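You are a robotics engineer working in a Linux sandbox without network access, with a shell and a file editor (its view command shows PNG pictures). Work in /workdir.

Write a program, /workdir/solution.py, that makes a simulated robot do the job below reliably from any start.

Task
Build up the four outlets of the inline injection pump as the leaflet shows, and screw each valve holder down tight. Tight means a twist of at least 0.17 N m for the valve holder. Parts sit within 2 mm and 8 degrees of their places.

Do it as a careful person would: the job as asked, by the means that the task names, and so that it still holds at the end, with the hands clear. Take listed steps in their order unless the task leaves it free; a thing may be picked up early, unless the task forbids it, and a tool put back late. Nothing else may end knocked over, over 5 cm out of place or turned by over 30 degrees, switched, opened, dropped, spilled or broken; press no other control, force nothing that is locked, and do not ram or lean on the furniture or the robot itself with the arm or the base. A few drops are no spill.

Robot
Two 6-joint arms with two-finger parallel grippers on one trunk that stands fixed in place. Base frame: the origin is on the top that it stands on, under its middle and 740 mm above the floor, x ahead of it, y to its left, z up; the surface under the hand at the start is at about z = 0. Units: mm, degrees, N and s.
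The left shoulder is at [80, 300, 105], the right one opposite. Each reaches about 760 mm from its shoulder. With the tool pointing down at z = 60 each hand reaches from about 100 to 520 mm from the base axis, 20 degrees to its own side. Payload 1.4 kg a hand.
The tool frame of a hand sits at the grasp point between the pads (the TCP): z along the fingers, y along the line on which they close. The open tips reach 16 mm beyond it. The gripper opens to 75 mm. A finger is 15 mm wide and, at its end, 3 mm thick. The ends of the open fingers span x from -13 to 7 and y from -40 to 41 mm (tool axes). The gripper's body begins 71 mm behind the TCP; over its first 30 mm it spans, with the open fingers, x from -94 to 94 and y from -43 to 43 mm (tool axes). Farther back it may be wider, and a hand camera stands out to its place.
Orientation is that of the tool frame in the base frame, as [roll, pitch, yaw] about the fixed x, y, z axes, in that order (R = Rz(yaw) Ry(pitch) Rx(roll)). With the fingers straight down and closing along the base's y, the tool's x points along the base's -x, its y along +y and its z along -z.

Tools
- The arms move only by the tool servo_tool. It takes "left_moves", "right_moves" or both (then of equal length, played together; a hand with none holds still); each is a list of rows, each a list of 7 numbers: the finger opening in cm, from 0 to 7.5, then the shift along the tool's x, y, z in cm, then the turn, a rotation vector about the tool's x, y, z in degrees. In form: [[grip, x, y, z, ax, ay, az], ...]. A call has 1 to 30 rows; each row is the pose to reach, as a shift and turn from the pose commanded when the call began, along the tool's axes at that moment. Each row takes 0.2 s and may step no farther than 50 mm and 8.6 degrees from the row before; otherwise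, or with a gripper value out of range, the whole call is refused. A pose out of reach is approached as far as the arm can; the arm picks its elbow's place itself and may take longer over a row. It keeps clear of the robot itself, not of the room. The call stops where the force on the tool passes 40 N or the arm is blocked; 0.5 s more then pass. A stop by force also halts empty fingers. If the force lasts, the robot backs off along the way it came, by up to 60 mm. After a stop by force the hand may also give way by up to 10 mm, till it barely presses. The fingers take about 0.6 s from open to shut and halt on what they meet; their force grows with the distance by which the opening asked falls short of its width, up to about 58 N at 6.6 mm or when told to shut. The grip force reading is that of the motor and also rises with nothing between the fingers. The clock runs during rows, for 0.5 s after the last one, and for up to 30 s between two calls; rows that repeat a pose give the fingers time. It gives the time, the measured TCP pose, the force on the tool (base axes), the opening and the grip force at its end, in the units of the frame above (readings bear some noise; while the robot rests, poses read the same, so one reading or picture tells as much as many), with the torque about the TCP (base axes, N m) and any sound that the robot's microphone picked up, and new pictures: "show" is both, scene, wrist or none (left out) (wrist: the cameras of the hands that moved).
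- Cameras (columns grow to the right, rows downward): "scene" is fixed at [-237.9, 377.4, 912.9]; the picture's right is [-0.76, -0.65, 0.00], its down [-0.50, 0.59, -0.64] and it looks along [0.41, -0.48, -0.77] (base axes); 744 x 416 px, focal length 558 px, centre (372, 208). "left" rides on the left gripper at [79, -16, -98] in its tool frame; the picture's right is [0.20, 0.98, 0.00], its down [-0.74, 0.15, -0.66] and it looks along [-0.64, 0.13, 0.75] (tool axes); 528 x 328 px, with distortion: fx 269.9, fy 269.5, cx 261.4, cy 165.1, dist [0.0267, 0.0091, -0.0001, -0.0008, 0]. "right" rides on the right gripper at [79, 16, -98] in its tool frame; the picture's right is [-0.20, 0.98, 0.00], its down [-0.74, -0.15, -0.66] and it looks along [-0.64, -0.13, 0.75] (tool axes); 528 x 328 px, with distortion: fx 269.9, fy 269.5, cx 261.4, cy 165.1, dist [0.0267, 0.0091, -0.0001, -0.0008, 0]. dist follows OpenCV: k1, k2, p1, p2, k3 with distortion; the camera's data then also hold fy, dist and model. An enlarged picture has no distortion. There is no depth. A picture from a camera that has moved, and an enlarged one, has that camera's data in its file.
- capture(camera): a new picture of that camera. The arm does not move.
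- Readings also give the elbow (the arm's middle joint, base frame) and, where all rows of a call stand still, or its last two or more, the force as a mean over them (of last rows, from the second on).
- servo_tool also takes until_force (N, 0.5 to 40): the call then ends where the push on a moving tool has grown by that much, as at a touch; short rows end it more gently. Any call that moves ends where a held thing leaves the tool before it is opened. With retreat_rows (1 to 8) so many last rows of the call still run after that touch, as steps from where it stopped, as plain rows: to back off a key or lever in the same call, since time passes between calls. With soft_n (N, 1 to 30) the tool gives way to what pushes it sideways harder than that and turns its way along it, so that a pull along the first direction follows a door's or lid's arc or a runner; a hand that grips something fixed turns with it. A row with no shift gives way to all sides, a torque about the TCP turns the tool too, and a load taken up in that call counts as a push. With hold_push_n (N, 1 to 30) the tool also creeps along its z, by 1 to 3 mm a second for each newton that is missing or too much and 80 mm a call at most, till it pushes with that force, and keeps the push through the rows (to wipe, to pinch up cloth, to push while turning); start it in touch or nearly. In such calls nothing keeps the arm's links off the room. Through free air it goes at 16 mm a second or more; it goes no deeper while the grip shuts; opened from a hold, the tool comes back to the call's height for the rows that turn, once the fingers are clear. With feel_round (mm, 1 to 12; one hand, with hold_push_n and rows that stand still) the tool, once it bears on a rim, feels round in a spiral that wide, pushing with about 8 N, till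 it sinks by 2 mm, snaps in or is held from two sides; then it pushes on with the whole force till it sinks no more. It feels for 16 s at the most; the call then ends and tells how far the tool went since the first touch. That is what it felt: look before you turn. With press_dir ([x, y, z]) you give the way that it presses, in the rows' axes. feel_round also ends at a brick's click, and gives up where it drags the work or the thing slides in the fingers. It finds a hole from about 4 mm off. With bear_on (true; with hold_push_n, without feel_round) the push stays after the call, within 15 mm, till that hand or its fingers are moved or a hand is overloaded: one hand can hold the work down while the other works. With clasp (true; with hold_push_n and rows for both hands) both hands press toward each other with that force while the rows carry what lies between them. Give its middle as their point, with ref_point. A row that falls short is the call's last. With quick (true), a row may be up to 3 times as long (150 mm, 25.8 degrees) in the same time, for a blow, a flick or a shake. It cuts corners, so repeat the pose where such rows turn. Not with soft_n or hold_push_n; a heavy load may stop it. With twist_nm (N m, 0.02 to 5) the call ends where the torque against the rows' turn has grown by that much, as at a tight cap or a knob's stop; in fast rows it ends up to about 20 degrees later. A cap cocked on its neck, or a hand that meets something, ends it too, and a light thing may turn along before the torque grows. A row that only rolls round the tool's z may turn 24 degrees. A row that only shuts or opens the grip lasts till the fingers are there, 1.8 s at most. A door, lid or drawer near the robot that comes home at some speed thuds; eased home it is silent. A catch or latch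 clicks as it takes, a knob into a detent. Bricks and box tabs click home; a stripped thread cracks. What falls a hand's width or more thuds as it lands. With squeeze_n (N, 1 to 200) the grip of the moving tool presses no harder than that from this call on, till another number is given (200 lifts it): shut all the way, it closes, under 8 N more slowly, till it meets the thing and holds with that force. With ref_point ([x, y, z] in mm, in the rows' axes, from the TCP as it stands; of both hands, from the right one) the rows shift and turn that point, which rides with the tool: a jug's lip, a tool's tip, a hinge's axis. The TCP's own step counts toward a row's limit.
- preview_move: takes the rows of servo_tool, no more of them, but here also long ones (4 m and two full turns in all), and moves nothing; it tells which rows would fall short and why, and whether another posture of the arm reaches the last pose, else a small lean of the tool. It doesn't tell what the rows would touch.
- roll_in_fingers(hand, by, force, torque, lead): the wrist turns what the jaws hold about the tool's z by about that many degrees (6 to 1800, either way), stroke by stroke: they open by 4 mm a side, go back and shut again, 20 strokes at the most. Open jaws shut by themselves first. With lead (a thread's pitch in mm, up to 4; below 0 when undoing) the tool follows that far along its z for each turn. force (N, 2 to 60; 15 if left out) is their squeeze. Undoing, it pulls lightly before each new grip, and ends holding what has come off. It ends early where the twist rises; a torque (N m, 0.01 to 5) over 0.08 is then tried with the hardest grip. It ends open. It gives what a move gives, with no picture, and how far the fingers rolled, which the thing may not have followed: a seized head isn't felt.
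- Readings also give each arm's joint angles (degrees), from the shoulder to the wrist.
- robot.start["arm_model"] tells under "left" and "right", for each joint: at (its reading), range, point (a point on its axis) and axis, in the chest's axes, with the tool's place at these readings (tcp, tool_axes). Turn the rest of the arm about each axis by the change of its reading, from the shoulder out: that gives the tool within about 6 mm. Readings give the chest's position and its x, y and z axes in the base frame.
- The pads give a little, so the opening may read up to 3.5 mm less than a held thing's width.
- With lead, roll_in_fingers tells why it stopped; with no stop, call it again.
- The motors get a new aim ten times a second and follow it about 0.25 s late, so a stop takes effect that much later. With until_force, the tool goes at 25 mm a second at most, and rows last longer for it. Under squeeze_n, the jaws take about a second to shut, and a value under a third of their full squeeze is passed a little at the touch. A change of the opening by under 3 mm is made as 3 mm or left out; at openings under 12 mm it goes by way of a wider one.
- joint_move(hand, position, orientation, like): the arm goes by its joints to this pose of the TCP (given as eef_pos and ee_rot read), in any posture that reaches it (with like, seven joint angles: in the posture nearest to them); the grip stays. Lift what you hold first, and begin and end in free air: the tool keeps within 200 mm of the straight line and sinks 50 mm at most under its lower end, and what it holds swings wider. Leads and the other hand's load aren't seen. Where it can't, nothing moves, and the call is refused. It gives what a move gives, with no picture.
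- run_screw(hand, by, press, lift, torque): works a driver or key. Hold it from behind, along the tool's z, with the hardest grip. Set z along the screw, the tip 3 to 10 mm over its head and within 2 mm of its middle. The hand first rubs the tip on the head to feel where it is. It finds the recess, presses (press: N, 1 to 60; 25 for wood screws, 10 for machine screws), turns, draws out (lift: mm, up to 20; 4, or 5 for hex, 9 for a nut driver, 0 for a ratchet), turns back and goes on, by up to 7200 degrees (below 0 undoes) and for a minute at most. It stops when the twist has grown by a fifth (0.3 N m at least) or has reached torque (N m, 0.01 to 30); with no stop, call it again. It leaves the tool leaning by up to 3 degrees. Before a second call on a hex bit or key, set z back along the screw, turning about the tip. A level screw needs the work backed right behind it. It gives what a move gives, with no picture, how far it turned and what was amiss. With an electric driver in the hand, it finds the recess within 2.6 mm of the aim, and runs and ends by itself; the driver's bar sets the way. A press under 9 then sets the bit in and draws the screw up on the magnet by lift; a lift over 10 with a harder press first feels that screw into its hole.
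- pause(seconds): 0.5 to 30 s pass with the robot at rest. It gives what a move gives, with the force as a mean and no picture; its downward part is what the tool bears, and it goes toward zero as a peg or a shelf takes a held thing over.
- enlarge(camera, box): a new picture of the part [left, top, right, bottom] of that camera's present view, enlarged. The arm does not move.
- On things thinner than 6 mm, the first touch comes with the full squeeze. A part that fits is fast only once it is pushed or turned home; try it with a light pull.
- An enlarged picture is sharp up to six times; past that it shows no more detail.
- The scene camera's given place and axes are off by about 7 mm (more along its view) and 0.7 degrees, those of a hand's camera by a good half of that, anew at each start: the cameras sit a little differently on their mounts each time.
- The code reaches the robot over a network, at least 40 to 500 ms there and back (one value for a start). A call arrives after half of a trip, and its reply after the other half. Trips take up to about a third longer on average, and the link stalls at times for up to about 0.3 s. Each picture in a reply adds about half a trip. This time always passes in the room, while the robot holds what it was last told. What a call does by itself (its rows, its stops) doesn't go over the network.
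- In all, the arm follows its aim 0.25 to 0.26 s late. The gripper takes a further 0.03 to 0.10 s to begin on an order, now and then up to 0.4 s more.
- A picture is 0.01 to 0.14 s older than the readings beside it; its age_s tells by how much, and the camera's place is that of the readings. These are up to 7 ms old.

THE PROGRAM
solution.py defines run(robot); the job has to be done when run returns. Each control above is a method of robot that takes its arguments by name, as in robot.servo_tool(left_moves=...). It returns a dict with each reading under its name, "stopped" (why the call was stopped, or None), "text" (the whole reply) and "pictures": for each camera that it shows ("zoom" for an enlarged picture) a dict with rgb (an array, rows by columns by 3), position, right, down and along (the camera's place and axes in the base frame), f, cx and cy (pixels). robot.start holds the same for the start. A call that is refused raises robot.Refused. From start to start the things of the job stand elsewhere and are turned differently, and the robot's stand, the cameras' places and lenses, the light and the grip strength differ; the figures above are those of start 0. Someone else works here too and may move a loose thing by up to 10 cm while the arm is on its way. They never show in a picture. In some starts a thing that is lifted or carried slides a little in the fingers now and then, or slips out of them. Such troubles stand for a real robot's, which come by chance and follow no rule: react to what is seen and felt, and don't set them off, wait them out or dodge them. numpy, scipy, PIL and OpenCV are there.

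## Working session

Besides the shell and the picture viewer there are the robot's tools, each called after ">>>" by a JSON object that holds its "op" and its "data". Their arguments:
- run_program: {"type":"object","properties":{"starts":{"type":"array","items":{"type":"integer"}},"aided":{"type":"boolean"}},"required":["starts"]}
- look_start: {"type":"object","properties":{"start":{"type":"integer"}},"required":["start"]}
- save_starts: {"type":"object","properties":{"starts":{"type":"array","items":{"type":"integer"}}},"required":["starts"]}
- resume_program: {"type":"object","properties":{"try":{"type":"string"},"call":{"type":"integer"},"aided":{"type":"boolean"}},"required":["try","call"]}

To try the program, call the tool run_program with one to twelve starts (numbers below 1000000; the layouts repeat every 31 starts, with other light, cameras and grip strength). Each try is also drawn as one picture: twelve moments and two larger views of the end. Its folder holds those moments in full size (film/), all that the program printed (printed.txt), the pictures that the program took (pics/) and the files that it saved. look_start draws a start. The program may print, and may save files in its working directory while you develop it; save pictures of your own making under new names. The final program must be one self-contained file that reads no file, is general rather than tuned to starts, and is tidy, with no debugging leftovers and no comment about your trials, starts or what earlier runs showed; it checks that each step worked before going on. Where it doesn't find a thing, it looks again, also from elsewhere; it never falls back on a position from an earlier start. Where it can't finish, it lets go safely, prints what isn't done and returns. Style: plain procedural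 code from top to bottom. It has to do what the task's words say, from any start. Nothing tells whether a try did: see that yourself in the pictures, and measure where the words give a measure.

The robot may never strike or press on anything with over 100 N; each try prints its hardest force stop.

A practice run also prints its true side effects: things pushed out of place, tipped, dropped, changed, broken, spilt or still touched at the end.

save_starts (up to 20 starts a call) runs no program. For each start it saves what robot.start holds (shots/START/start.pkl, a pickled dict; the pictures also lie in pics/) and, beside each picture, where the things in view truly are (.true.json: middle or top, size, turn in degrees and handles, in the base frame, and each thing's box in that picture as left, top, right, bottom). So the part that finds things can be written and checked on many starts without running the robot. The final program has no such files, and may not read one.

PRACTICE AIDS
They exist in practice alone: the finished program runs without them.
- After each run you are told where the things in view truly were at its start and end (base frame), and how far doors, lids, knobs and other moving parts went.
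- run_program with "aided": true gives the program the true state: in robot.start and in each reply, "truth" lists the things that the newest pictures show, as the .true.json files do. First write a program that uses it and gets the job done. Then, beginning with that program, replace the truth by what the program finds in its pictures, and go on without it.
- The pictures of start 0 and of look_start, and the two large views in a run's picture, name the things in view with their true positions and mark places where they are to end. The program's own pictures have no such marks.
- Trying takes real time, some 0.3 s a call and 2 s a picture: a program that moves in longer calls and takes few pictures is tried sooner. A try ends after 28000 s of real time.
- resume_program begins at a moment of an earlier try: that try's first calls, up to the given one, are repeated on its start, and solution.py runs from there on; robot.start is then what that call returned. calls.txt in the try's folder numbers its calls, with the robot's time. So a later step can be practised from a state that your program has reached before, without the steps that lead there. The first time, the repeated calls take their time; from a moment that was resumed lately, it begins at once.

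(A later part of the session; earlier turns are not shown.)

View /tmp/m2.png

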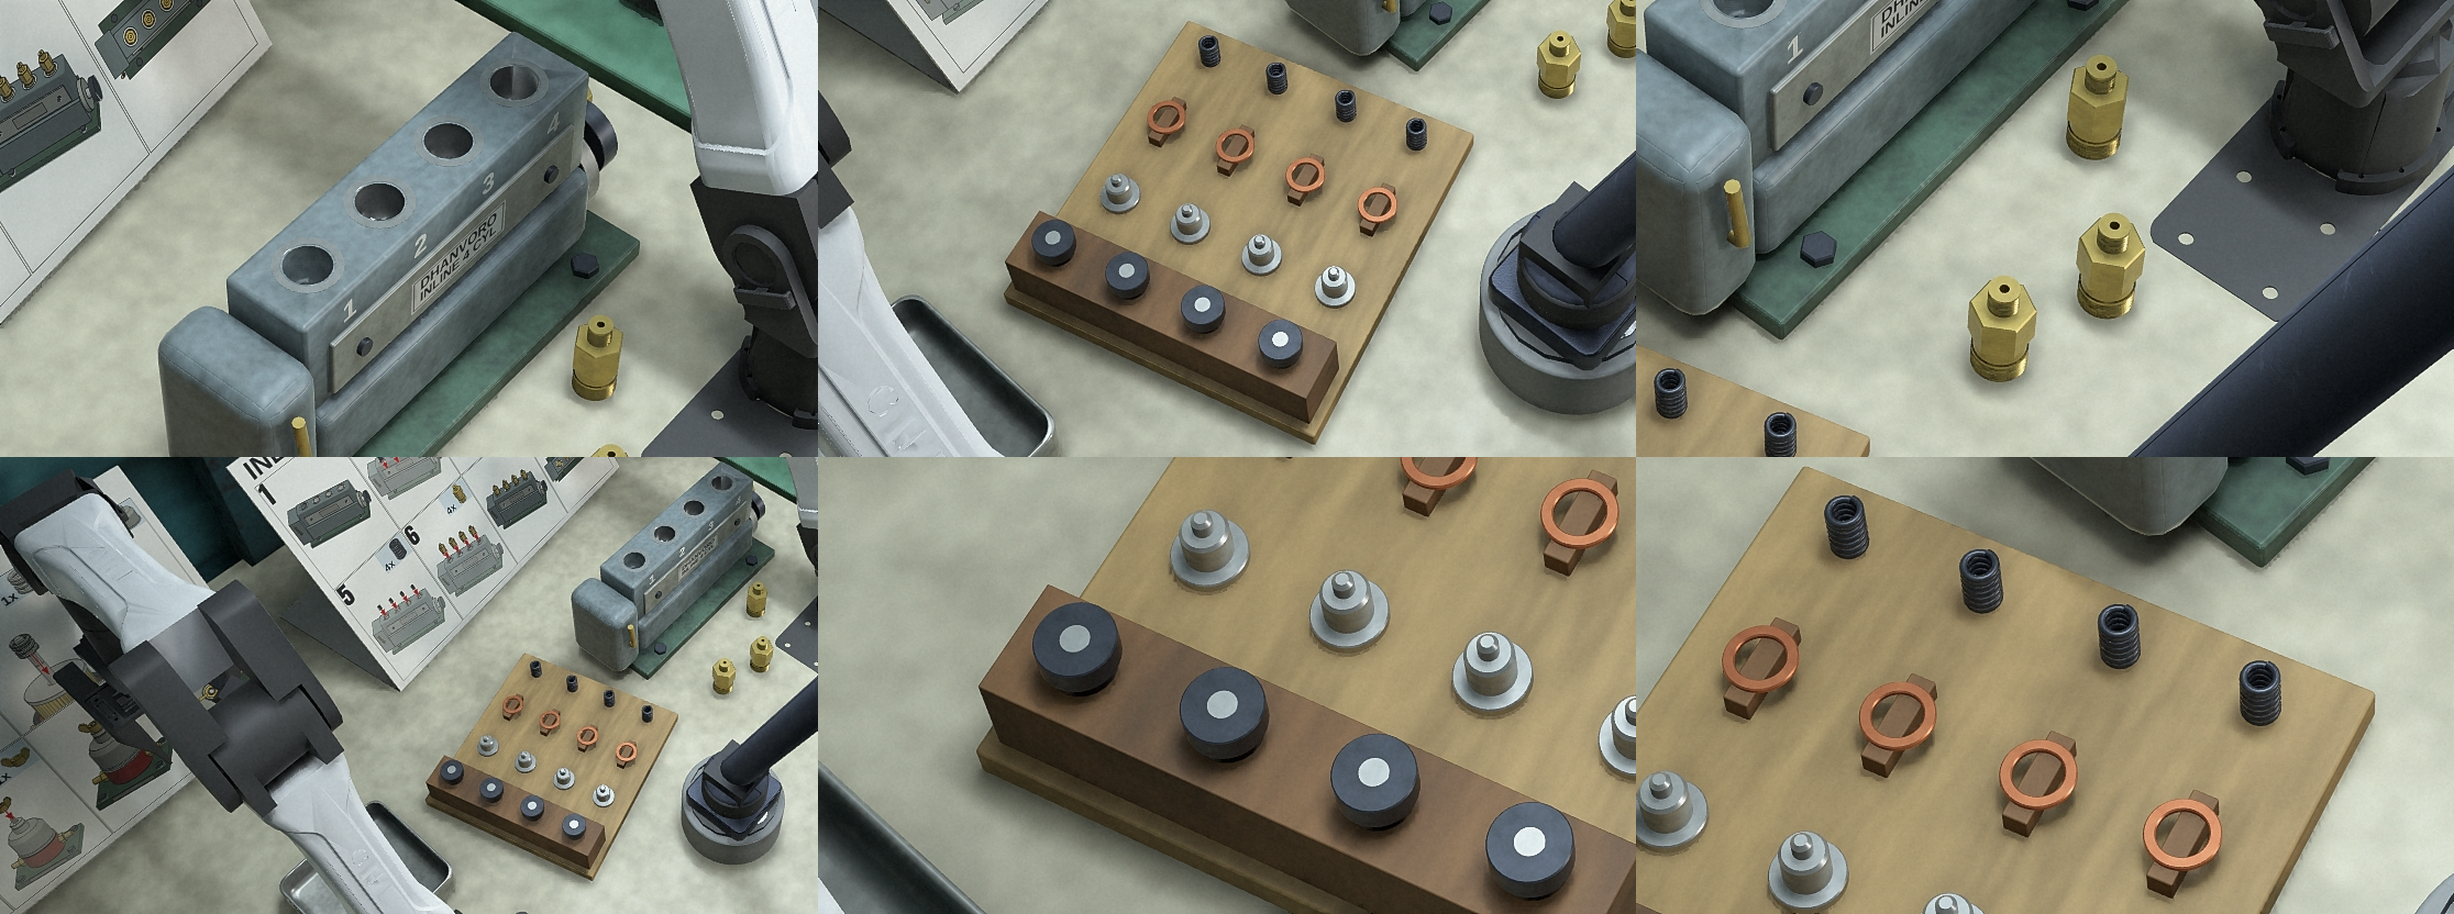

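View /tmp/m3.png

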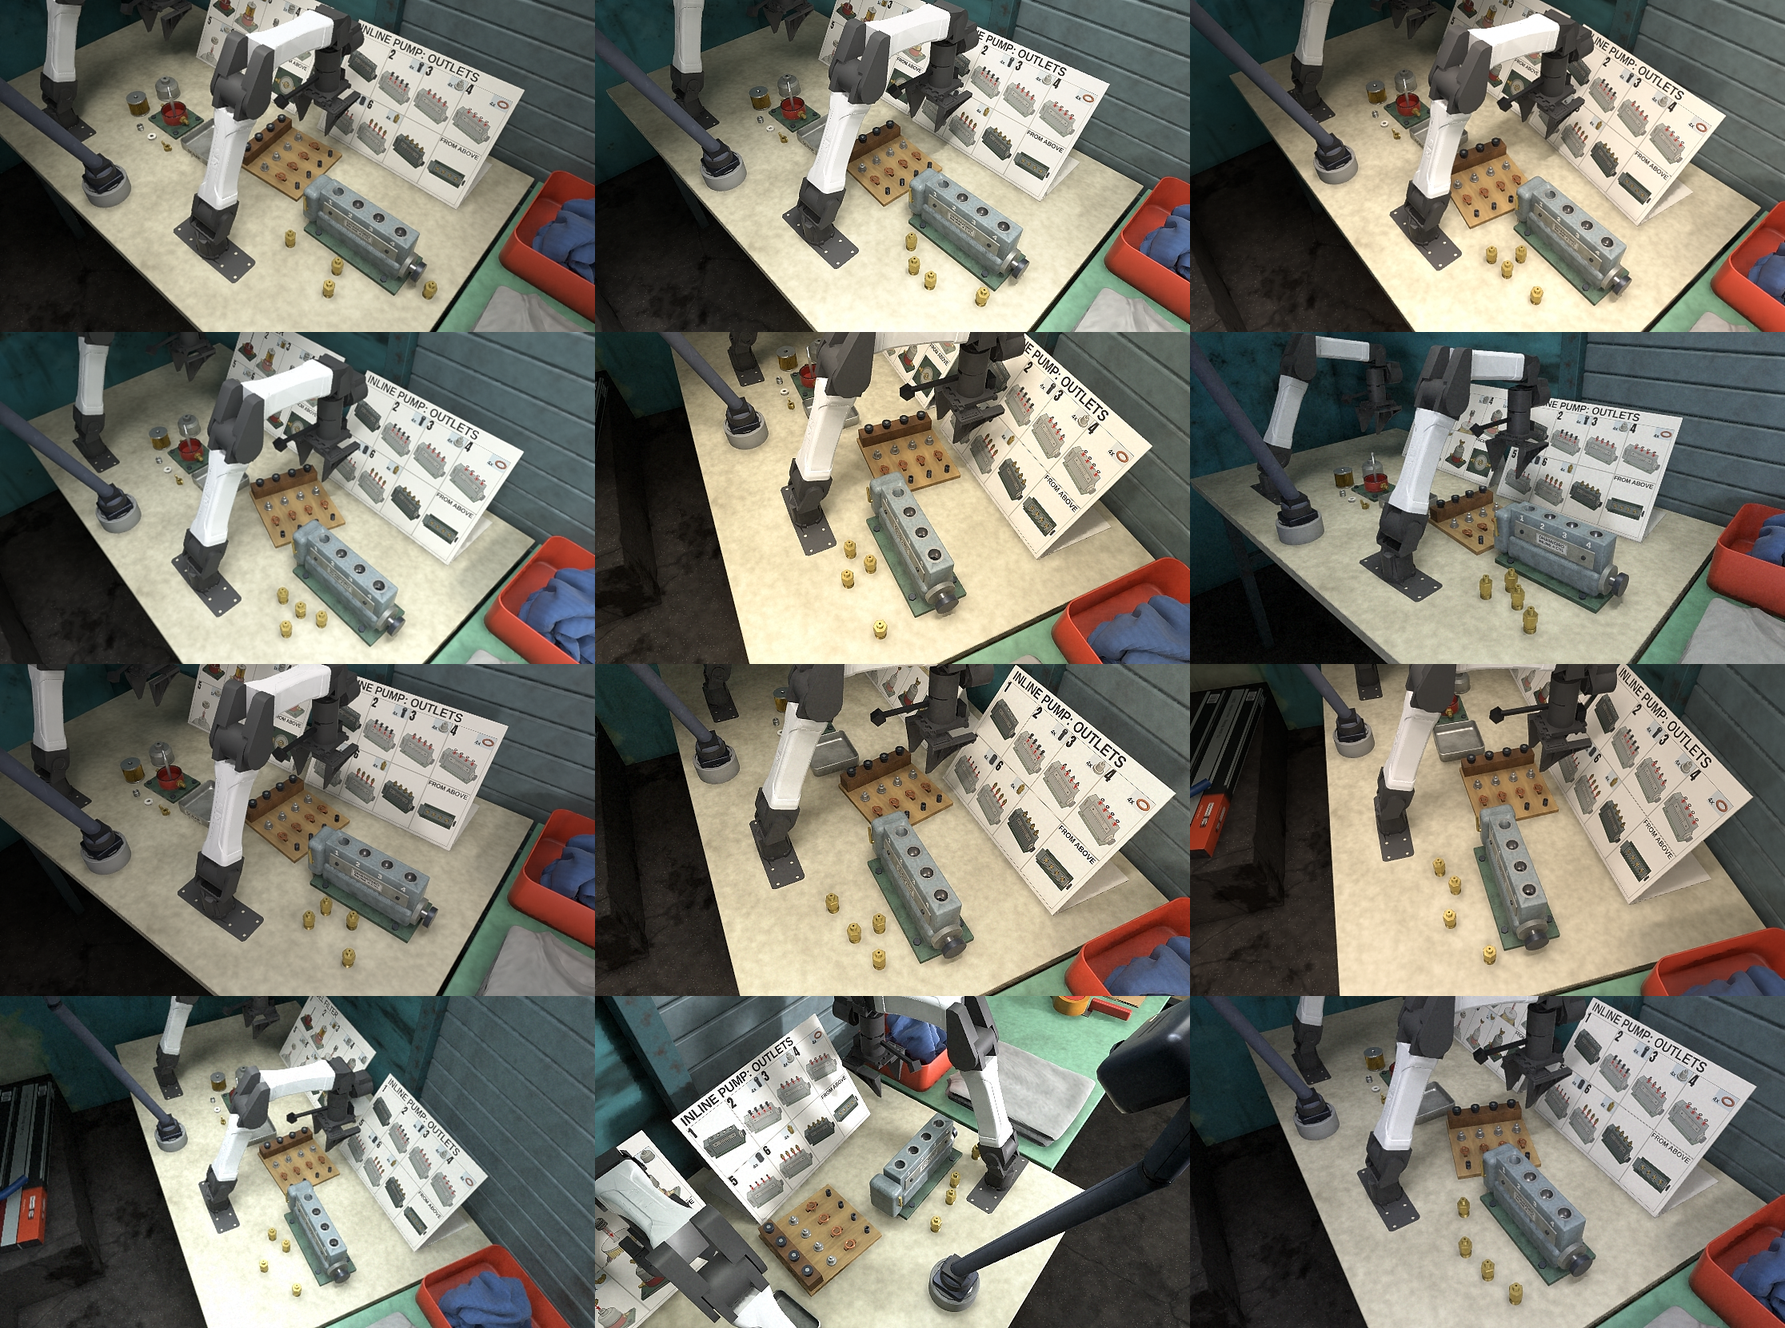

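```bash
cd /workdir; cat > show_truth.py <<'E'
import json,pickle,sys,numpy as np
for s in range(16):
    st=pickle.load(open(f'shots/{s}/start.pkl','rb'))
    t=json.load(open(f'shots/{s}/pics/000_scene.true.json'))
    p=st['pictures']['scene']
    print(s,'L',st['left_eef_pos'],'R',st['right_eef_pos'],'cam',np.round(p['position']),round(p['f']),p['rgb'].shape, st['chest position'], st['arm_model']['right']['point'][0])
    names={}
    for th in t['things']: names.setdefault(th['name'],[]).append(th)
    for n,l in names.items(): print('    ',n,[tuple(int(v) for v in x['centre']) for x in l],l[0]['size'],l[0]['yaw'],l[0]['foot_top_z'])
    for c in ['left','right']:
        t=json.load(open(f'shots/{s}/pics/000_{c}.true.json'))
        if t['things']: print('   ',c,[(x['name'],x['centre']) for x in t['things']])
E
python3 show_truth.py; python3 -c "
import json;t=json.load(open('shots/1/pics/000_scene.true.json'));print(t.keys())
import pickle
st=pickle.load(open('shots/1/start.pkl','rb'))
for c,p in st['pictures'].items(): print(c,{k:v for k,v in p.items() if k!='rgb'})
"
```

```text
0 L [398.6, 297.2, 130.9] R [400.1, -297.8, 130.4] cam [-238.  377.  913.] 558 (416, 744, 3) [0.1, 0.0, 105.1] [60.0, -300.0, -40.9]
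     pump barrel [(93, 124, 36), (136, 136, 36), (180, 148, 36), (223, 160, 36)] [22.0, 22.0, 47.0] -75.0 [12.0, 59.0]
     delivery valve [(107, 70, 23), (151, 82, 23), (194, 94, 23), (238, 106, 23)] [22.0, 22.0, 22.0] -75.0 [12.0, 34.0]
     copper washer [(121, 20, 21), (165, 32, 21), (208, 44, 21), (251, 55, 21)] [22.0, 21.0, 2.0] -75.0 [20.0, 22.0]
     valve spring [(134, -28, 22), (178, -16, 22), (221, -5, 22), (264, 7, 22)] [12.0, 12.0, 19.0] -75.0 [12.0, 31.0]
    left [('pump barrel', [93.0, 124.0, 36.0]), ('delivery valve', [107.0, 70.0, 23.0]), ('copper washer', [121.0, 20.0, 21.0]), ('valve spring', [134.0, -28.0, 22.0]), ('pump barrel', [136.0, 136.0, 36.0]), ('delivery valve', [151.0, 82.0, 23.0]), ('copper washer', [165.0, 32.0, 21.0]), ('valve spring', [178.0, -16.0, 22.0]), ('pump barrel', [180.0, 148.0, 36.0]), ('delivery valve', [194.0, 94.0, 23.0]), ('copper washer', [208.0, 44.0, 21.0]), ('valve spring', [221.0, -5.0, 22.0]), ('pump barrel', [223.0, 160.0, 36.0]), ('delivery valve', [238.0, 106.0, 23.0]), ('copper washer', [251.0, 55.0, 21.0]), ('valve spring', [264.0, 7.0, 22.0])]
    right [('pump barrel', [93.0, 124.0, 36.0]), ('delivery valve', [107.0, 70.0, 23.0]), ('copper washer', [121.0, 20.0, 21.0]), ('valve spring', [134.0, -28.0, 22.0]), ('pump barrel', [136.0, 136.0, 36.0]), ('delivery valve', [151.0, 82.0, 23.0]), ('copper washer', [165.0, 32.0, 21.0]), ('valve spring', [178.0, -16.0, 22.0]), ('pump barrel', [180.0, 148.0, 36.0]), ('delivery valve', [194.0, 94.0, 23.0]), ('copper washer', [208.0, 44.0, 21.0]), ('valve spring', [221.0, -5.0, 22.0]), ('pump barrel', [223.0, 160.0, 36.0]), ('delivery valve', [238.0, 106.0, 23.0]), ('copper washer', [251.0, 55.0, 21.0]), ('valve spring', [264.0, 7.0, 22.0])]
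1 L [398.7, 297.1, 131.6] R [398.0, -297.6, 131.1] cam [-227. -788.  854.] 572 (416, 744, 3) [0.0, -0.1, 105.0] [60.0, -300.0, -40.9]
     pump barrel [(289, -177, 36), (334, -175, 36), (379, -173, 36), (424, -170, 36)] [22.0, 22.0, 47.0] -87.0 [12.0, 59.0]
     delivery valve [(292, -233, 23), (337, -231, 23), (382, -229, 23), (427, -226, 23)] [22.0, 22.0, 22.0] -87.0 [12.0, 34.0]
     copper washer [(294, -285, 21), (339, -283, 21), (384, -280, 21), (429, -278, 21)] [22.0, 21.0, 2.0] -87.0 [20.0, 22.0]
     valve spring [(297, -335, 22), (342, -333, 22), (387, -330, 22), (432, -328, 22)] [12.0, 12.0, 19.0] -87.0 [12.0, 31.0]
    left [('pump barrel', [289.0, -177.0, 36.0]), ('delivery valve', [292.0, -233.0, 23.0]), ('copper washer', [294.0, -285.0, 21.0]), ('valve spring', [297.0, -335.0, 22.0]), ('pump barrel', [334.0, -175.0, 36.0]), ('delivery valve', [337.0, -231.0, 23.0]), ('copper washer', [339.0, -283.0, 21.0]), ('valve spring', [342.0, -333.0, 22.0]), ('pump barrel', [379.0, -173.0, 36.0]), ('delivery valve', [382.0, -229.0, 23.0]), ('copper washer', [384.0, -280.0, 21.0]), ('valve spring', [387.0, -330.0, 22.0]), ('pump barrel', [424.0, -170.0, 36.0]), ('delivery valve', [427.0, -226.0, 23.0]), ('copper washer', [429.0, -278.0, 21.0]), ('valve spring', [432.0, -328.0, 22.0])]
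    right [('pump barrel', [289.0, -177.0, 36.0]), ('delivery valve', [292.0, -233.0, 23.0]), ('copper washer', [294.0, -285.0, 21.0]), ('valve spring', [297.0, -335.0, 22.0]), ('pump barrel', [334.0, -175.0, 36.0]), ('delivery valve', [337.0, -231.0, 23.0]), ('copper washer', [339.0, -283.0, 21.0]), ('valve spring', [342.0, -333.0, 22.0]), ('pump barrel', [379.0, -173.0, 36.0]), ('delivery valve', [382.0, -229.0, 23.0]), ('copper washer', [384.0, -280.0, 21.0]), ('valve spring', [387.0, -330.0, 22.0]), ('pump barrel', [424.0, -170.0, 36.0]), ('delivery valve', [427.0, -226.0, 23.0]), ('copper washer', [429.0, -278.0, 21.0]), ('valve spring', [432.0, -328.0, 22.0])]
2 L [396.8, 297.3, 132.9] R [399.6, -297.6, 130.7] cam [-219. -816.  785.] 532 (416, 744, 3) [0.1, 0.0, 105.0] [60.0, -300.0, -40.9]
     delivery valve [(252, -230, 23), (297, -234, 23), (342, -238, 23), (387, -243, 23)] [22.0, 22.0, 22.0] -95.0 [12.0, 34.0]
     copper washer [(247, -282, 21), (292, -286, 21), (337, -290, 21), (382, -294, 21)] [22.0, 21.0, 2.0] -95.0 [20.0, 22.0]
     valve spring [(242, -331, 22), (287, -336, 22), (332, -340, 22), (377, -344, 22)] [12.0, 12.0, 19.0] -95.0 [12.0, 31.0]
     pump barrel [(302, -178, 36), (347, -183, 36), (392, -187, 36)] [22.0, 22.0, 47.0] -95.0 [12.0, 59.0]
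     valve holder [(179, -470, 24)] [22.0, 25.0, 47.0] -85.0 [0.0, 47.0]
    left [('delivery valve', [252.0, -230.0, 23.0]), ('copper washer', [247.0, -282.0, 21.0]), ('valve spring', [242.0, -331.0, 22.0]), ('pump barrel', [302.0, -178.0, 36.0]), ('delivery valve', [297.0, -234.0, 23.0]), ('copper washer', [292.0, -286.0, 21.0]), ('valve spring', [287.0, -336.0, 22.0]), ('pump barrel', [347.0, -183.0, 36.0]), ('delivery valve', [342.0, -238.0, 23.0]), ('copper washer', [337.0, -290.0, 21.0]), ('valve spring', [332.0, -340.0, 22.0]), ('pump barrel', [392.0, -187.0, 36.0]), ('delivery valve', [387.0, -243.0, 23.0]), ('copper washer', [382.0, -294.0, 21.0]), ('valve spring', [377.0, -344.0, 22.0]), ('valve holder', [179.0, -470.0, 24.0])]
    right [('delivery valve', [252.0, -230.0, 23.0]), ('copper washer', [247.0, -282.0, 21.0]), ('valve spring', [242.0, -331.0, 22.0]), ('pump barrel', [302.0, -178.0, 36.0]), ('delivery valve', [297.0, -234.0, 23.0]), ('copper washer', [292.0, -286.0, 21.0]), ('valve spring', [287.0, -336.0, 22.0]), ('pump barrel', [347.0, -183.0, 36.0]), ('delivery valve', [342.0, -238.0, 23.0]), ('copper washer', [337.0, -290.0, 21.0]), ('valve spring', [332.0, -340.0, 22.0]), ('pump barrel', [392.0, -187.0, 36.0]), ('delivery valve', [387.0, -243.0, 23.0]), ('copper washer', [382.0, -294.0, 21.0]), ('valve spring', [377.0, -344.0, 22.0]), ('valve holder', [179.0, -470.0, 24.0])]
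3 L [399.0, 297.5, 122.4] R [397.1, -297.3, 131.8] cam [-195. -826.  829.] 545 (416, 744, 3) [0.2, 0.0, 105.0] [60.0, -300.0, -40.9]
     delivery valve [(197, -245, 23), (241, -254, 23), (285, -263, 23), (329, -273, 23)] [22.0, 22.0, 22.0] -102.0 [12.0, 34.0]
     copper washer [(186, -296, 21), (230, -305, 21), (274, -314, 21), (318, -324, 21)] [22.0, 21.0, 2.0] -102.0 [20.0, 22.0]
     valve spring [(176, -344, 22), (220, -354, 22), (264, -363, 22)] [12.0, 12.0, 19.0] -102.0 [12.0, 31.0]
     pump barrel [(253, -199, 36), (297, -209, 36), (341, -218, 36)] [22.0, 22.0, 47.0] -102.0 [12.0, 59.0]
     valve holder [(132, -449, 24), (141, -576, 24)] [22.0, 25.0, 47.0] -91.0 [0.0, 47.0]
    left [('delivery valve', [197.0, -245.0, 23.0]), ('copper washer', [186.0, -296.0, 21.0]), ('valve spring', [176.0, -344.0, 22.0]), ('pump barrel', [253.0, -199.0, 36.0]), ('delivery valve', [241.0, -254.0, 23.0]), ('copper washer', [230.0, -305.0, 21.0]), ('valve spring', [220.0, -354.0, 22.0]), ('pump barrel', [297.0, -209.0, 36.0]), ('delivery valve', [285.0, -263.0, 23.0]), ('copper washer', [274.0, -314.0, 21.0]), ('valve spring', [264.0, -363.0, 22.0]), ('pump barrel', [341.0, -218.0, 36.0]), ('delivery valve', [329.0, -273.0, 23.0]), ('copper washer', [318.0, -324.0, 21.0]), ('valve holder', [132.0, -449.0, 24.0]), ('valve holder', [141.0, -576.0, 24.0])]
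    right [('delivery valve', [197.0, -245.0, 23.0]), ('copper washer', [186.0, -296.0, 21.0]), ('valve spring', [176.0, -344.0, 22.0]), ('pump barrel', [253.0, -199.0, 36.0]), ('delivery valve', [241.0, -254.0, 23.0]), ('copper washer', [230.0, -305.0, 21.0]), ('valve spring', [220.0, -354.0, 22.0]), ('pump barrel', [297.0, -209.0, 36.0]), ('delivery valve', [285.0, -263.0, 23.0]), ('copper washer', [274.0, -314.0, 21.0]), ('valve spring', [264.0, -363.0, 22.0]), ('pump barrel', [341.0, -218.0, 36.0]), ('delivery valve', [329.0, -273.0, 23.0]), ('copper washer', [318.0, -324.0, 21.0]), ('valve holder', [132.0, -449.0, 24.0]), ('valve holder', [141.0, -576.0, 24.0])]
4 L [398.9, 297.6, 131.9] R [399.0, -297.2, 131.1] cam [-106. -834.  833.] 528 (416, 744, 3) [0.1, 0.1, 104.9] [60.0, -300.0, -40.9]
     pump barrel [(317, -184, 36), (360, -198, 36), (402, -212, 36), (445, -227, 36)] [22.0, 22.0, 47.0] -109.0 [12.0, 59.0]
     delivery valve [(299, -237, 23), (342, -251, 23), (384, -265, 23), (427, -280, 23)] [22.0, 22.0, 22.0] -109.0 [12.0, 34.0]
     copper washer [(282, -286, 21), (325, -300, 21), (368, -315, 21), (410, -329, 21)] [22.0, 21.0, 2.0] -109.0 [20.0, 22.0]
     valve spring [(266, -333, 22), (351, -362, 22), (394, -377, 22)] [12.0, 12.0, 19.0] -109.0 [12.0, 31.0]
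     valve holder [(114, -523, 24)] [22.0, 25.0, 47.0] -74.0 [0.0, 47.0]
    left [('pump barrel', [317.0, -184.0, 36.0]), ('delivery valve', [299.0, -237.0, 23.0]), ('copper washer', [282.0, -286.0, 21.0]), ('valve spring', [266.0, -333.0, 22.0]), ('pump barrel', [360.0, -198.0, 36.0]), ('delivery valve', [342.0, -251.0, 23.0]), ('copper washer', [325.0, -300.0, 21.0]), ('pump barrel', [402.0, -212.0, 36.0]), ('delivery valve', [384.0, -265.0, 23.0]), ('copper washer', [368.0, -315.0, 21.0]), ('valve spring', [351.0, -362.0, 22.0]), ('pump barrel', [445.0, -227.0, 36.0]), ('delivery valve', [427.0, -280.0, 23.0]), ('copper washer', [410.0, -329.0, 21.0]), ('valve spring', [394.0, -377.0, 22.0]), ('valve holder', [114.0, -523.0, 24.0])]
    right [('pump barrel', [317.0, -184.0, 36.0]), ('delivery valve', [299.0, -237.0, 23.0]), ('copper washer', [282.0, -286.0, 21.0]), ('valve spring', [266.0, -333.0, 22.0]), ('pump barrel', [360.0, -198.0, 36.0]), ('delivery valve', [342.0, -251.0, 23.0]), ('copper washer', [325.0, -300.0, 21.0]), ('pump barrel', [402.0, -212.0, 36.0]), ('delivery valve', [384.0, -265.0, 23.0]), ('copper washer', [368.0, -315.0, 21.0]), ('valve spring', [351.0, -362.0, 22.0]), ('pump barrel', [445.0, -227.0, 36.0]), ('delivery valve', [427.0, -280.0, 23.0]), ('copper washer', [410.0, -329.0, 21.0]), ('valve spring', [394.0, -377.0, 22.0]), ('valve holder', [114.0, -523.0, 24.0])]
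5 L [398.0, 297.3, 134.4] R [397.0, -297.4, 131.7] cam [  -2. -899.  790.] 558 (416, 744, 3) [-0.0, 0.0, 105.1] [60.0, -300.0, -40.9]
     pump barrel [(268, -156, 36), (313, -159, 36), (357, -162, 36), (402, -165, 36)] [22.0, 22.0, 47.0] -94.0 [12.0, 59.0]
     delivery valve [(264, -212, 23), (309, -215, 23), (354, -218, 23), (399, -221, 23)] [22.0, 22.0, 22.0] -94.0 [12.0, 34.0]
     copper washer [(261, -264, 21), (305, -267, 21), (350, -270, 21), (395, -273, 21)] [22.0, 21.0, 2.0] -94.0 [20.0, 22.0]
     valve spring [(302, -317, 22), (347, -320, 22), (392, -323, 22)] [12.0, 12.0, 19.0] -94.0 [12.0, 31.0]
     valve holder [(84, -492, 24)] [22.0, 25.0, 47.0] -80.0 [0.0, 47.0]
    left [('pump barrel', [268.0, -156.0, 36.0]), ('delivery valve', [264.0, -212.0, 23.0]), ('copper washer', [261.0, -264.0, 21.0]), ('pump barrel', [313.0, -159.0, 36.0]), ('delivery valve', [309.0, -215.0, 23.0]), ('copper washer', [305.0, -267.0, 21.0]), ('valve spring', [302.0, -317.0, 22.0]), ('pump barrel', [357.0, -162.0, 36.0]), ('delivery valve', [354.0, -218.0, 23.0]), ('copper washer', [350.0, -270.0, 21.0]), ('valve spring', [347.0, -320.0, 22.0]), ('pump barrel', [402.0, -165.0, 36.0]), ('delivery valve', [399.0, -221.0, 23.0]), ('copper washer', [395.0, -273.0, 21.0]), ('valve spring', [392.0, -323.0, 22.0]), ('valve holder', [84.0, -492.0, 24.0])]
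    right [('pump barrel', [268.0, -156.0, 36.0]), ('delivery valve', [264.0, -212.0, 23.0]), ('copper washer', [261.0, -264.0, 21.0]), ('pump barrel', [313.0, -159.0, 36.0]), ('delivery valve', [309.0, -215.0, 23.0]), ('copper washer', [305.0, -267.0, 21.0]), ('valve spring', [302.0, -317.0, 22.0]), ('pump barrel', [357.0, -162.0, 36.0]), ('delivery valve', [354.0, -218.0, 23.0]), ('copper washer', [350.0, -270.0, 21.0]), ('valve spring', [347.0, -320.0, 22.0]), ('pump barrel', [402.0, -165.0, 36.0]), ('delivery valve', [399.0, -221.0, 23.0]), ('copper washer', [395.0, -273.0, 21.0]), ('valve spring', [392.0, -323.0, 22.0]), ('valve holder', [84.0, -492.0, 24.0])]
6 L [399.6, 297.1, 120.9] R [399.6, -297.4, 130.6] cam [-323. -906.  505.] 509 (416, 744, 3) [0.0, -0.2, 104.9] [60.0, -300.0, -40.9]
     pump barrel [(266, -202, 36), (310, -208, 36), (355, -215, 36), (399, -221, 36)] [22.0, 22.0, 47.0] -98.0 [12.0, 59.0]
     delivery valve [(258, -258, 23), (302, -264, 23), (347, -270, 23), (392, -276, 23)] [22.0, 22.0, 22.0] -98.0 [12.0, 34.0]
     copper washer [(251, -309, 21), (295, -315, 21), (340, -322, 21), (384, -328, 21)] [22.0, 21.0, 2.0] -98.0 [20.0, 22.0]
     valve spring [(244, -359, 22), (333, -371, 22), (377, -377, 22)] [12.0, 12.0, 19.0] -98.0 [12.0, 31.0]
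     valve holder [(126, -482, 24)] [22.0, 25.0, 47.0] -60.0 [0.0, 47.0]
    left [('pump barrel', [266.0, -202.0, 36.0]), ('delivery valve', [258.0, -258.0, 23.0]), ('copper washer', [251.0, -309.0, 21.0]), ('valve spring', [244.0, -359.0, 22.0]), ('pump barrel', [310.0, -208.0, 36.0]), ('delivery valve', [302.0, -264.0, 23.0]), ('copper washer', [295.0, -315.0, 21.0]), ('pump barrel', [355.0, -215.0, 36.0]), ('delivery valve', [347.0, -270.0, 23.0]), ('copper washer', [340.0, -322.0, 21.0]), ('valve spring', [333.0, -371.0, 22.0]), ('pump barrel', [399.0, -221.0, 36.0]), ('delivery valve', [392.0, -276.0, 23.0]), ('copper washer', [384.0, -328.0, 21.0]), ('valve spring', [377.0, -377.0, 22.0]), ('valve holder', [126.0, -482.0, 24.0])]
    right [('pump barrel', [266.0, -202.0, 36.0]), ('delivery valve', [258.0, -258.0, 23.0]), ('copper washer', [251.0, -309.0, 21.0]), ('valve spring', [244.0, -359.0, 22.0]), ('pump barrel', [310.0, -208.0, 36.0]), ('delivery valve', [302.0, -264.0, 23.0]), ('copper washer', [295.0, -315.0, 21.0]), ('pump barrel', [355.0, -215.0, 36.0]), ('delivery valve', [347.0, -270.0, 23.0]), ('copper washer', [340.0, -322.0, 21.0]), ('valve spring', [333.0, -371.0, 22.0]), ('pump barrel', [399.0, -221.0, 36.0]), ('delivery valve', [392.0, -276.0, 23.0]), ('copper washer', [384.0, -328.0, 21.0]), ('valve spring', [377.0, -377.0, 22.0]), ('valve holder', [126.0, -482.0, 24.0])]
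7 L [397.3, 297.2, 132.1] R [397.2, -297.3, 131.3] cam [-258. -763.  795.] 554 (416, 744, 3) [0.1, -0.0, 105.1] [60.0, -300.0, -40.9]
     pump barrel [(303, -186, 36), (347, -193, 36), (391, -200, 36), (436, -207, 36)] [22.0, 22.0, 47.0] -99.0 [12.0, 59.0]
     delivery valve [(294, -241, 23), (338, -248, 23), (383, -255, 23), (427, -262, 23)] [22.0, 22.0, 22.0] -99.0 [12.0, 34.0]
     copper washer [(285, -292, 21), (330, -299, 21), (374, -307, 21), (419, -314, 21)] [22.0, 21.0, 2.0] -99.0 [20.0, 22.0]
     valve spring [(277, -342, 22), (322, -349, 22), (366, -356, 22), (411, -363, 22)] [12.0, 12.0, 19.0] -99.0 [12.0, 31.0]
    left [('pump barrel', [303.0, -186.0, 36.0]), ('delivery valve', [294.0, -241.0, 23.0]), ('copper washer', [285.0, -292.0, 21.0]), ('valve spring', [277.0, -342.0, 22.0]), ('pump barrel', [347.0, -193.0, 36.0]), ('delivery valve', [338.0, -248.0, 23.0]), ('copper washer', [330.0, -299.0, 21.0]), ('valve spring', [322.0, -349.0, 22.0]), ('pump barrel', [391.0, -200.0, 36.0]), ('delivery valve', [383.0, -255.0, 23.0]), ('copper washer', [374.0, -307.0, 21.0]), ('valve spring', [366.0, -356.0, 22.0]), ('pump barrel', [436.0, -207.0, 36.0]), ('delivery valve', [427.0, -262.0, 23.0]), ('copper washer', [419.0, -314.0, 21.0]), ('valve spring', [411.0, -363.0, 22.0])]
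< truncated lines 61-73 >
...0, 22.0]
     valve spring [(366, -345, 22), (411, -344, 22)] [12.0, 12.0, 19.0] -89.0 [12.0, 31.0]
     valve holder [(139, -457, 24), (162, -509, 24)] [22.0, 25.0, 47.0] -110.0 [0.0, 47.0]
    left [('pump barrel', [273.0, -188.0, 36.0]), ('delivery valve', [274.0, -244.0, 23.0]), ('copper washer', [275.0, -296.0, 21.0]), ('pump barrel', [318.0, -187.0, 36.0]), ('delivery valve', [319.0, -243.0, 23.0]), ('copper washer', [320.0, -295.0, 21.0]), ('pump barrel', [363.0, -187.0, 36.0]), ('delivery valve', [364.0, -243.0, 23.0]), ('copper washer', [365.0, -295.0, 21.0]), ('valve spring', [366.0, -345.0, 22.0]), ('pump barrel', [408.0, -186.0, 36.0]), ('delivery valve', [409.0, -242.0, 23.0]), ('copper washer', [410.0, -294.0, 21.0]), ('valve spring', [411.0, -344.0, 22.0]), ('valve holder', [139.0, -457.0, 24.0]), ('valve holder', [162.0, -509.0, 24.0])]
    right [('pump barrel', [273.0, -188.0, 36.0]), ('delivery valve', [274.0, -244.0, 23.0]), ('copper washer', [275.0, -296.0, 21.0]), ('pump barrel', [318.0, -187.0, 36.0]), ('delivery valve', [319.0, -243.0, 23.0]), ('copper washer', [320.0, -295.0, 21.0]), ('pump barrel', [363.0, -187.0, 36.0]), ('delivery valve', [364.0, -243.0, 23.0]), ('copper washer', [365.0, -295.0, 21.0]), ('valve spring', [366.0, -345.0, 22.0]), ('pump barrel', [408.0, -186.0, 36.0]), ('delivery valve', [409.0, -242.0, 23.0]), ('copper washer', [410.0, -294.0, 21.0]), ('valve spring', [411.0, -344.0, 22.0]), ('valve holder', [139.0, -457.0, 24.0]), ('valve holder', [162.0, -509.0, 24.0])]
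10 L [399.1, 296.9, 131.5] R [398.1, -297.2, 130.8] cam [  -44. -1084.  1137.] 572 (416, 744, 3) [-0.0, -0.0, 105.2] [60.0, -300.0, -40.9]
     pump barrel [(265, -190, 36), (309, -186, 36), (354, -182, 36), (399, -178, 36)] [22.0, 22.0, 47.0] -85.0 [12.0, 59.0]
     delivery valve [(269, -246, 23), (314, -242, 23), (359, -238, 23), (404, -234, 23)] [22.0, 22.0, 22.0] -85.0 [12.0, 34.0]
     copper washer [(274, -297, 21), (319, -293, 21), (364, -290, 21), (408, -286, 21)] [22.0, 21.0, 2.0] -85.0 [20.0, 22.0]
     valve spring [(368, -339, 22), (413, -336, 22)] [12.0, 12.0, 19.0] -85.0 [12.0, 31.0]
     valve holder [(106, -553, 24), (163, -473, 24)] [22.0, 25.0, 47.0] -80.0 [0.0, 47.0]
    left [('pump barrel', [265.0, -190.0, 36.0]), ('delivery valve', [269.0, -246.0, 23.0]), ('copper washer', [274.0, -297.0, 21.0]), ('pump barrel', [309.0, -186.0, 36.0]), ('delivery valve', [314.0, -242.0, 23.0]), ('copper washer', [319.0, -293.0, 21.0]), ('pump barrel', [354.0, -182.0, 36.0]), ('delivery valve', [359.0, -238.0, 23.0]), ('copper washer', [364.0, -290.0, 21.0]), ('valve spring', [368.0, -339.0, 22.0]), ('pump barrel', [399.0, -178.0, 36.0]), ('delivery valve', [404.0, -234.0, 23.0]), ('copper washer', [408.0, -286.0, 21.0]), ('valve spring', [413.0, -336.0, 22.0]), ('valve holder', [106.0, -553.0, 24.0]), ('valve holder', [163.0, -473.0, 24.0])]
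    right [('pump barrel', [265.0, -190.0, 36.0]), ('delivery valve', [269.0, -246.0, 23.0]), ('copper washer', [274.0, -297.0, 21.0]), ('pump barrel', [309.0, -186.0, 36.0]), ('delivery valve', [314.0, -242.0, 23.0]), ('copper washer', [319.0, -293.0, 21.0]), ('pump barrel', [354.0, -182.0, 36.0]), ('delivery valve', [359.0, -238.0, 23.0]), ('copper washer', [364.0, -290.0, 21.0]), ('valve spring', [368.0, -339.0, 22.0]), ('pump barrel', [399.0, -178.0, 36.0]), ('delivery valve', [404.0, -234.0, 23.0]), ('copper washer', [408.0, -286.0, 21.0]), ('valve spring', [413.0, -336.0, 22.0]), ('valve holder', [106.0, -553.0, 24.0]), ('valve holder', [163.0, -473.0, 24.0])]
11 L [398.9, 297.6, 121.6] R [398.5, -297.6, 131.2] cam [-112.  348.  891.] 547 (416, 744, 3) [-0.1, -0.1, 105.1] [60.0, -300.0, -40.9]
     pump barrel [(243, 167, 36), (288, 161, 36), (332, 154, 36), (377, 148, 36)] [22.0, 22.0, 47.0] -98.0 [12.0, 59.0]
     delivery valve [(235, 112, 23), (279, 105, 23), (324, 99, 23), (368, 92, 23)] [22.0, 22.0, 22.0] -98.0 [12.0, 34.0]
     copper washer [(227, 60, 21), (272, 54, 21), (316, 47, 21), (361, 41, 21)] [22.0, 21.0, 2.0] -98.0 [20.0, 22.0]
     valve spring [(220, 11, 22), (265, 4, 22), (309, -2, 22), (354, -9, 22)] [12.0, 12.0, 19.0] -98.0 [12.0, 31.0]
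    left [('pump barrel', [243.0, 167.0, 36.0]), ('delivery valve', [235.0, 112.0, 23.0]), ('copper washer', [227.0, 60.0, 21.0]), ('valve spring', [220.0, 11.0, 22.0]), ('pump barrel', [288.0, 161.0, 36.0]), ('delivery valve', [279.0, 105.0, 23.0]), ('copper washer', [272.0, 54.0, 21.0]), ('valve spring', [265.0, 4.0, 22.0]), ('pump barrel', [332.0, 154.0, 36.0]), ('delivery valve', [324.0, 99.0, 23.0]), ('copper washer', [316.0, 47.0, 21.0]), ('valve spring', [309.0, -2.0, 22.0]), ('pump barrel', [377.0, 148.0, 36.0]), ('delivery valve', [368.0, 92.0, 23.0]), ('copper washer', [361.0, 41.0, 21.0]), ('valve spring', [354.0, -9.0, 22.0])]
    right [('pump barrel', [243.0, 167.0, 36.0]), ('delivery valve', [235.0, 112.0, 23.0]), ('copper washer', [227.0, 60.0, 21.0]), ('valve spring', [220.0, 11.0, 22.0]), ('pump barrel', [288.0, 161.0, 36.0]), ('delivery valve', [279.0, 105.0, 23.0]), ('copper washer', [272.0, 54.0, 21.0]), ('valve spring', [265.0, 4.0, 22.0]), ('pump barrel', [332.0, 154.0, 36.0]), ('delivery valve', [324.0, 99.0, 23.0]), ('copper washer', [316.0, 47.0, 21.0]), ('valve spring', [309.0, -2.0, 22.0]), ('pump barrel', [377.0, 148.0, 36.0]), ('delivery valve', [368.0, 92.0, 23.0]), ('copper washer', [361.0, 41.0, 21.0]), ('valve spring', [354.0, -9.0, 22.0])]
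12 L [399.2, 297.3, 123.2] R [398.7, -297.3, 131.0] cam [ -68. -955.  706.] 550 (416, 744, 3) [0.0, 0.1, 104.9] [60.0, -300.0, -40.9]
     pump barrel [(296, -187, 36), (338, -203, 36), (380, -218, 36), (423, -234, 36)] [22.0, 22.0, 47.0] -110.0 [12.0, 59.0]
     delivery valve [(276, -240, 23), (319, -255, 23), (361, -271, 23), (403, -286, 23)] [22.0, 22.0, 22.0] -110.0 [12.0, 34.0]
     copper washer [(259, -289, 21), (301, -304, 21), (343, -320, 21), (386, -335, 21)] [22.0, 21.0, 2.0] -110.0 [20.0, 22.0]
     valve spring [(242, -336, 22), (368, -382, 22)] [12.0, 12.0, 19.0] -110.0 [12.0, 31.0]
     valve holder [(130, -522, 24), (174, -436, 24)] [22.0, 25.0, 47.0] -60.0 [0.0, 47.0]
    left [('pump barrel', [296.0, -187.0, 36.0]), ('delivery valve', [276.0, -240.0, 23.0]), ('copper washer', [259.0, -289.0, 21.0]), ('valve spring', [242.0, -336.0, 22.0]), ('pump barrel', [338.0, -203.0, 36.0]), ('delivery valve', [319.0, -255.0, 23.0]), ('copper washer', [301.0, -304.0, 21.0]), ('pump barrel', [380.0, -218.0, 36.0]), ('delivery valve', [361.0, -271.0, 23.0]), ('copper washer', [343.0, -320.0, 21.0]), ('pump barrel', [423.0, -234.0, 36.0]), ('delivery valve', [403.0, -286.0, 23.0]), ('copper washer', [386.0, -335.0, 21.0]), ('valve spring', [368.0, -382.0, 22.0]), ('valve holder', [130.0, -522.0, 24.0]), ('valve holder', [174.0, -436.0, 24.0])]
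    right [('pump barrel', [296.0, -187.0, 36.0]), ('delivery valve', [276.0, -240.0, 23.0]), ('copper washer', [259.0, -289.0, 21.0]), ('valve spring', [242.0, -336.0, 22.0]), ('pump barrel', [338.0, -203.0, 36.0]), ('delivery valve', [319.0, -255.0, 23.0]), ('copper washer', [301.0, -304.0, 21.0]), ('pump barrel', [380.0, -218.0, 36.0]), ('delivery valve', [361.0, -271.0, 23.0]), ('copper washer', [343.0, -320.0, 21.0]), ('pump barrel', [423.0, -234.0, 36.0]), ('delivery valve', [403.0, -286.0, 23.0]), ('copper washer', [386.0, -335.0, 21.0]), ('valve spring', [368.0, -382.0, 22.0]), ('valve holder', [130.0, -522.0, 24.0]), ('valve holder', [174.0, -436.0, 24.0])]
13 L [397.9, 297.3, 131.5] R [399.5, -298.1, 130.7] cam [  23. -830.  912.] 442 (416, 744, 3) [-0.1, 0.1, 105.1] [60.0, -300.0, -40.9]
     pump barrel [(252, -196, 36), (297, -205, 36), (341, -213, 36), (385, -221, 36)] [22.0, 22.0, 47.0] -101.0 [12.0, 59.0]
     delivery valve [(242, -252, 23), (286, -260, 23), (331, -268, 23), (375, -276, 23)] [22.0, 22.0, 22.0] -101.0 [12.0, 34.0]
     copper washer [(232, -303, 21), (277, -311, 21), (321, -319, 21), (365, -328, 21)] [22.0, 21.0, 2.0] -101.0 [20.0, 22.0]
     valve spring [(223, -352, 22), (356, -377, 22)] [12.0, 12.0, 19.0] -101.0 [12.0, 31.0]
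     valve holder [(152, -433, 24), (141, -506, 24)] [22.0, 25.0, 47.0] -122.0 [0.0, 47.0]
    left [('pump barrel', [252.0, -196.0, 36.0]), ('delivery valve', [242.0, -252.0, 23.0]), ('copper washer', [232.0, -303.0, 21.0]), ('valve spring', [223.0, -352.0, 22.0]), ('pump barrel', [297.0, -205.0, 36.0]), ('delivery valve', [286.0, -260.0, 23.0]), ('copper washer', [277.0, -311.0, 21.0]), ('pump barrel', [341.0, -213.0, 36.0]), ('delivery valve', [331.0, -268.0, 23.0]), ('copper washer', [321.0, -319.0, 21.0]), ('pump barrel', [385.0, -221.0, 36.0]), ('delivery valve', [375.0, -276.0, 23.0]), ('copper washer', [365.0, -328.0, 21.0]), ('valve spring', [356.0, -377.0, 22.0]), ('valve holder', [152.0, -433.0, 24.0]), ('valve holder', [141.0, -506.0, 24.0])]
    right [('pump barrel', [252.0, -196.0, 36.0]), ('delivery valve', [242.0, -252.0, 23.0]), ('copper washer', [232.0, -303.0, 21.0]), ('valve spring', [223.0, -352.0, 22.0]), ('pump barrel', [297.0, -205.0, 36.0]), ('delivery valve', [286.0, -260.0, 23.0]), ('copper washer', [277.0, -311.0, 21.0]), ('pump barrel', [341.0, -213.0, 36.0]), ('delivery valve', [331.0, -268.0, 23.0]), ('copper washer', [321.0, -319.0, 21.0]), ('pump barrel', [385.0, -221.0, 36.0]), ('delivery valve', [375.0, -276.0, 23.0]), ('copper washer', [365.0, -328.0, 21.0]), ('valve spring', [356.0, -377.0, 22.0]), ('valve holder', [152.0, -433.0, 24.0]), ('valve holder', [141.0, -506.0, 24.0])]
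14 L [397.8, 297.4, 129.7] R [399.8, -297.2, 130.5] cam [  -38. -1032.   683.] 546 (416, 744, 3) [0.2, -0.0, 105.1] [60.0, -300.0, -40.9]
     pump barrel [(171, -203, 36), (216, -208, 36), (260, -214, 36), (305, -220, 36)] [22.0, 22.0, 47.0] -98.0 [12.0, 59.0]
     delivery valve [(164, -258, 23), (208, -264, 23), (253, -270, 23), (297, -276, 23)] [22.0, 22.0, 22.0] -98.0 [12.0, 34.0]
     copper washer [(157, -310, 21), (201, -316, 21), (246, -321, 21)] [22.0, 21.0, 2.0] -98.0 [20.0, 22.0]
     valve spring [(150, -359, 22), (195, -365, 22), (239, -371, 22)] [12.0, 12.0, 19.0] -98.0 [12.0, 31.0]
     valve holder [(129, -492, 24), (180, -461, 24)] [22.0, 25.0, 47.0] -113.0 [0.0, 47.0]
    left [('pump barrel', [171.0, -203.0, 36.0]), ('delivery valve', [164.0, -258.0, 23.0]), ('copper washer', [157.0, -310.0, 21.0]), ('valve spring', [150.0, -359.0, 22.0]), ('pump barrel', [216.0, -208.0, 36.0]), ('delivery valve', [208.0, -264.0, 23.0]), ('copper washer', [201.0, -316.0, 21.0]), ('valve spring', [195.0, -365.0, 22.0]), ('pump barrel', [260.0, -214.0, 36.0]), ('delivery valve', [253.0, -270.0, 23.0]), ('copper washer', [246.0, -321.0, 21.0]), ('valve spring', [239.0, -371.0, 22.0]), ('pump barrel', [305.0, -220.0, 36.0]), ('delivery valve', [297.0, -276.0, 23.0]), ('valve holder', [129.0, -492.0, 24.0]), ('valve holder', [180.0, -461.0, 24.0])]
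    right [('pump barrel', [171.0, -203.0, 36.0]), ('delivery valve', [164.0, -258.0, 23.0]), ('copper washer', [157.0, -310.0, 21.0]), ('valve spring', [150.0, -359.0, 22.0]), ('pump barrel', [216.0, -208.0, 36.0]), ('delivery valve', [208.0, -264.0, 23.0]), ('copper washer', [201.0, -316.0, 21.0]), ('valve spring', [195.0, -365.0, 22.0]), ('pump barrel', [260.0, -214.0, 36.0]), ('delivery valve', [253.0, -270.0, 23.0]), ('copper washer', [246.0, -321.0, 21.0]), ('valve spring', [239.0, -371.0, 22.0]), ('pump barrel', [305.0, -220.0, 36.0]), ('delivery valve', [297.0, -276.0, 23.0]), ('valve holder', [129.0, -492.0, 24.0]), ('valve holder', [180.0, -461.0, 24.0])]
15 L [399.2, 297.1, 134.7] R [397.3, -297.5, 130.6] cam [ -277. -1020.   528.] 558 (416, 744, 3) [0.1, -0.1, 105.0] [60.0, -300.0, -40.9]
     delivery valve [(167, -247, 23), (212, -247, 23), (257, -247, 23), (302, -247, 23)] [22.0, 22.0, 22.0] -90.0 [12.0, 34.0]
     copper washer [(167, -299, 21), (212, -299, 21), (257, -299, 21), (302, -299, 21)] [22.0, 21.0, 2.0] -90.0 [20.0, 22.0]
     valve spring [(167, -349, 22), (212, -349, 22), (257, -349, 22)] [12.0, 12.0, 19.0] -90.0 [12.0, 31.0]
     pump barrel [(212, -191, 36), (257, -191, 36), (302, -191, 36)] [22.0, 22.0, 47.0] -90.0 [12.0, 59.0]
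     valve holder [(189, -414, 24), (162, -481, 24)] [22.0, 25.0, 47.0] -106.0 [0.0, 47.0]
    left [('delivery valve', [167.0, -247.0, 23.0]), ('copper washer', [167.0, -299.0, 21.0]), ('valve spring', [167.0, -349.0, 22.0]), ('pump barrel', [212.0, -191.0, 36.0]), ('delivery valve', [212.0, -247.0, 23.0]), ('copper washer', [212.0, -299.0, 21.0]), ('valve spring', [212.0, -349.0, 22.0]), ('pump barrel', [257.0, -191.0, 36.0]), ('delivery valve', [257.0, -247.0, 23.0]), ('copper washer', [257.0, -299.0, 21.0]), ('valve spring', [257.0, -349.0, 22.0]), ('pump barrel', [302.0, -191.0, 36.0]), ('delivery valve', [302.0, -247.0, 23.0]), ('copper washer', [302.0, -299.0, 21.0]), ('valve holder', [189.0, -414.0, 24.0]), ('valve holder', [162.0, -481.0, 24.0])]
    right [('delivery valve', [167.0, -247.0, 23.0]), ('copper washer', [167.0, -299.0, 21.0]), ('valve spring', [167.0, -349.0, 22.0]), ('pump barrel', [212.0, -191.0, 36.0]), ('delivery valve', [212.0, -247.0, 23.0]), ('copper washer', [212.0, -299.0, 21.0]), ('valve spring', [212.0, -349.0, 22.0]), ('pump barrel', [257.0, -191.0, 36.0]), ('delivery valve', [257.0, -247.0, 23.0]), ('copper washer', [257.0, -299.0, 21.0]), ('valve spring', [257.0, -349.0, 22.0]), ('pump barrel', [302.0, -191.0, 36.0]), ('delivery valve', [302.0, -247.0, 23.0]), ('copper washer', [302.0, -299.0, 21.0]), ('valve holder', [189.0, -414.0, 24.0]), ('valve holder', [162.0, -481.0, 24.0])]
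dict_keys(['time_s', 'things'])
scene {'position': array([-226.7, -788. ,  853.9]), 'right': array([ 0.6519, -0.7583,  0.    ]), 'down': array([-0.5594, -0.4809, -0.6751]), 'along': array([ 0.5119,  0.4401, -0.7377]), 'f': 571.5, 'cx': 372.0, 'cy': 208.0, 'age_s': 0.04}
right {'position': array([ 319.7, -280.6,  229.3]), 'right': array([0.2068, 0.9784, 0.004 ]), 'down': array([ 0.7373, -0.1585,  0.6567]), 'along': array([ 0.6431, -0.1329, -0.7541]), 'f': 269.9, 'cx': 261.4, 'cy': 165.1, 'fy': 269.5, 'dist': array([ 0.0267,  0.0091, -0.0001, -0.0008,  0.    ]), 'model': 'radial', 'age_s': 0.032}
left {'position': array([319.8, 281.2, 229.1]), 'right': array([-0.2068,  0.9784, -0.0062]), 'down': array([0.7347, 0.1595, 0.6594]), 'along': array([ 0.6462,  0.1318, -0.7518]), 'f': 269.9, 'cx': 261.4, 'cy': 165.1, 'fy': 269.5, 'dist': array([ 0.0267,  0.0091, -0.0001, -0.0008,  0.    ]), 'model': 'radial', 'age_s': 0.024}
```

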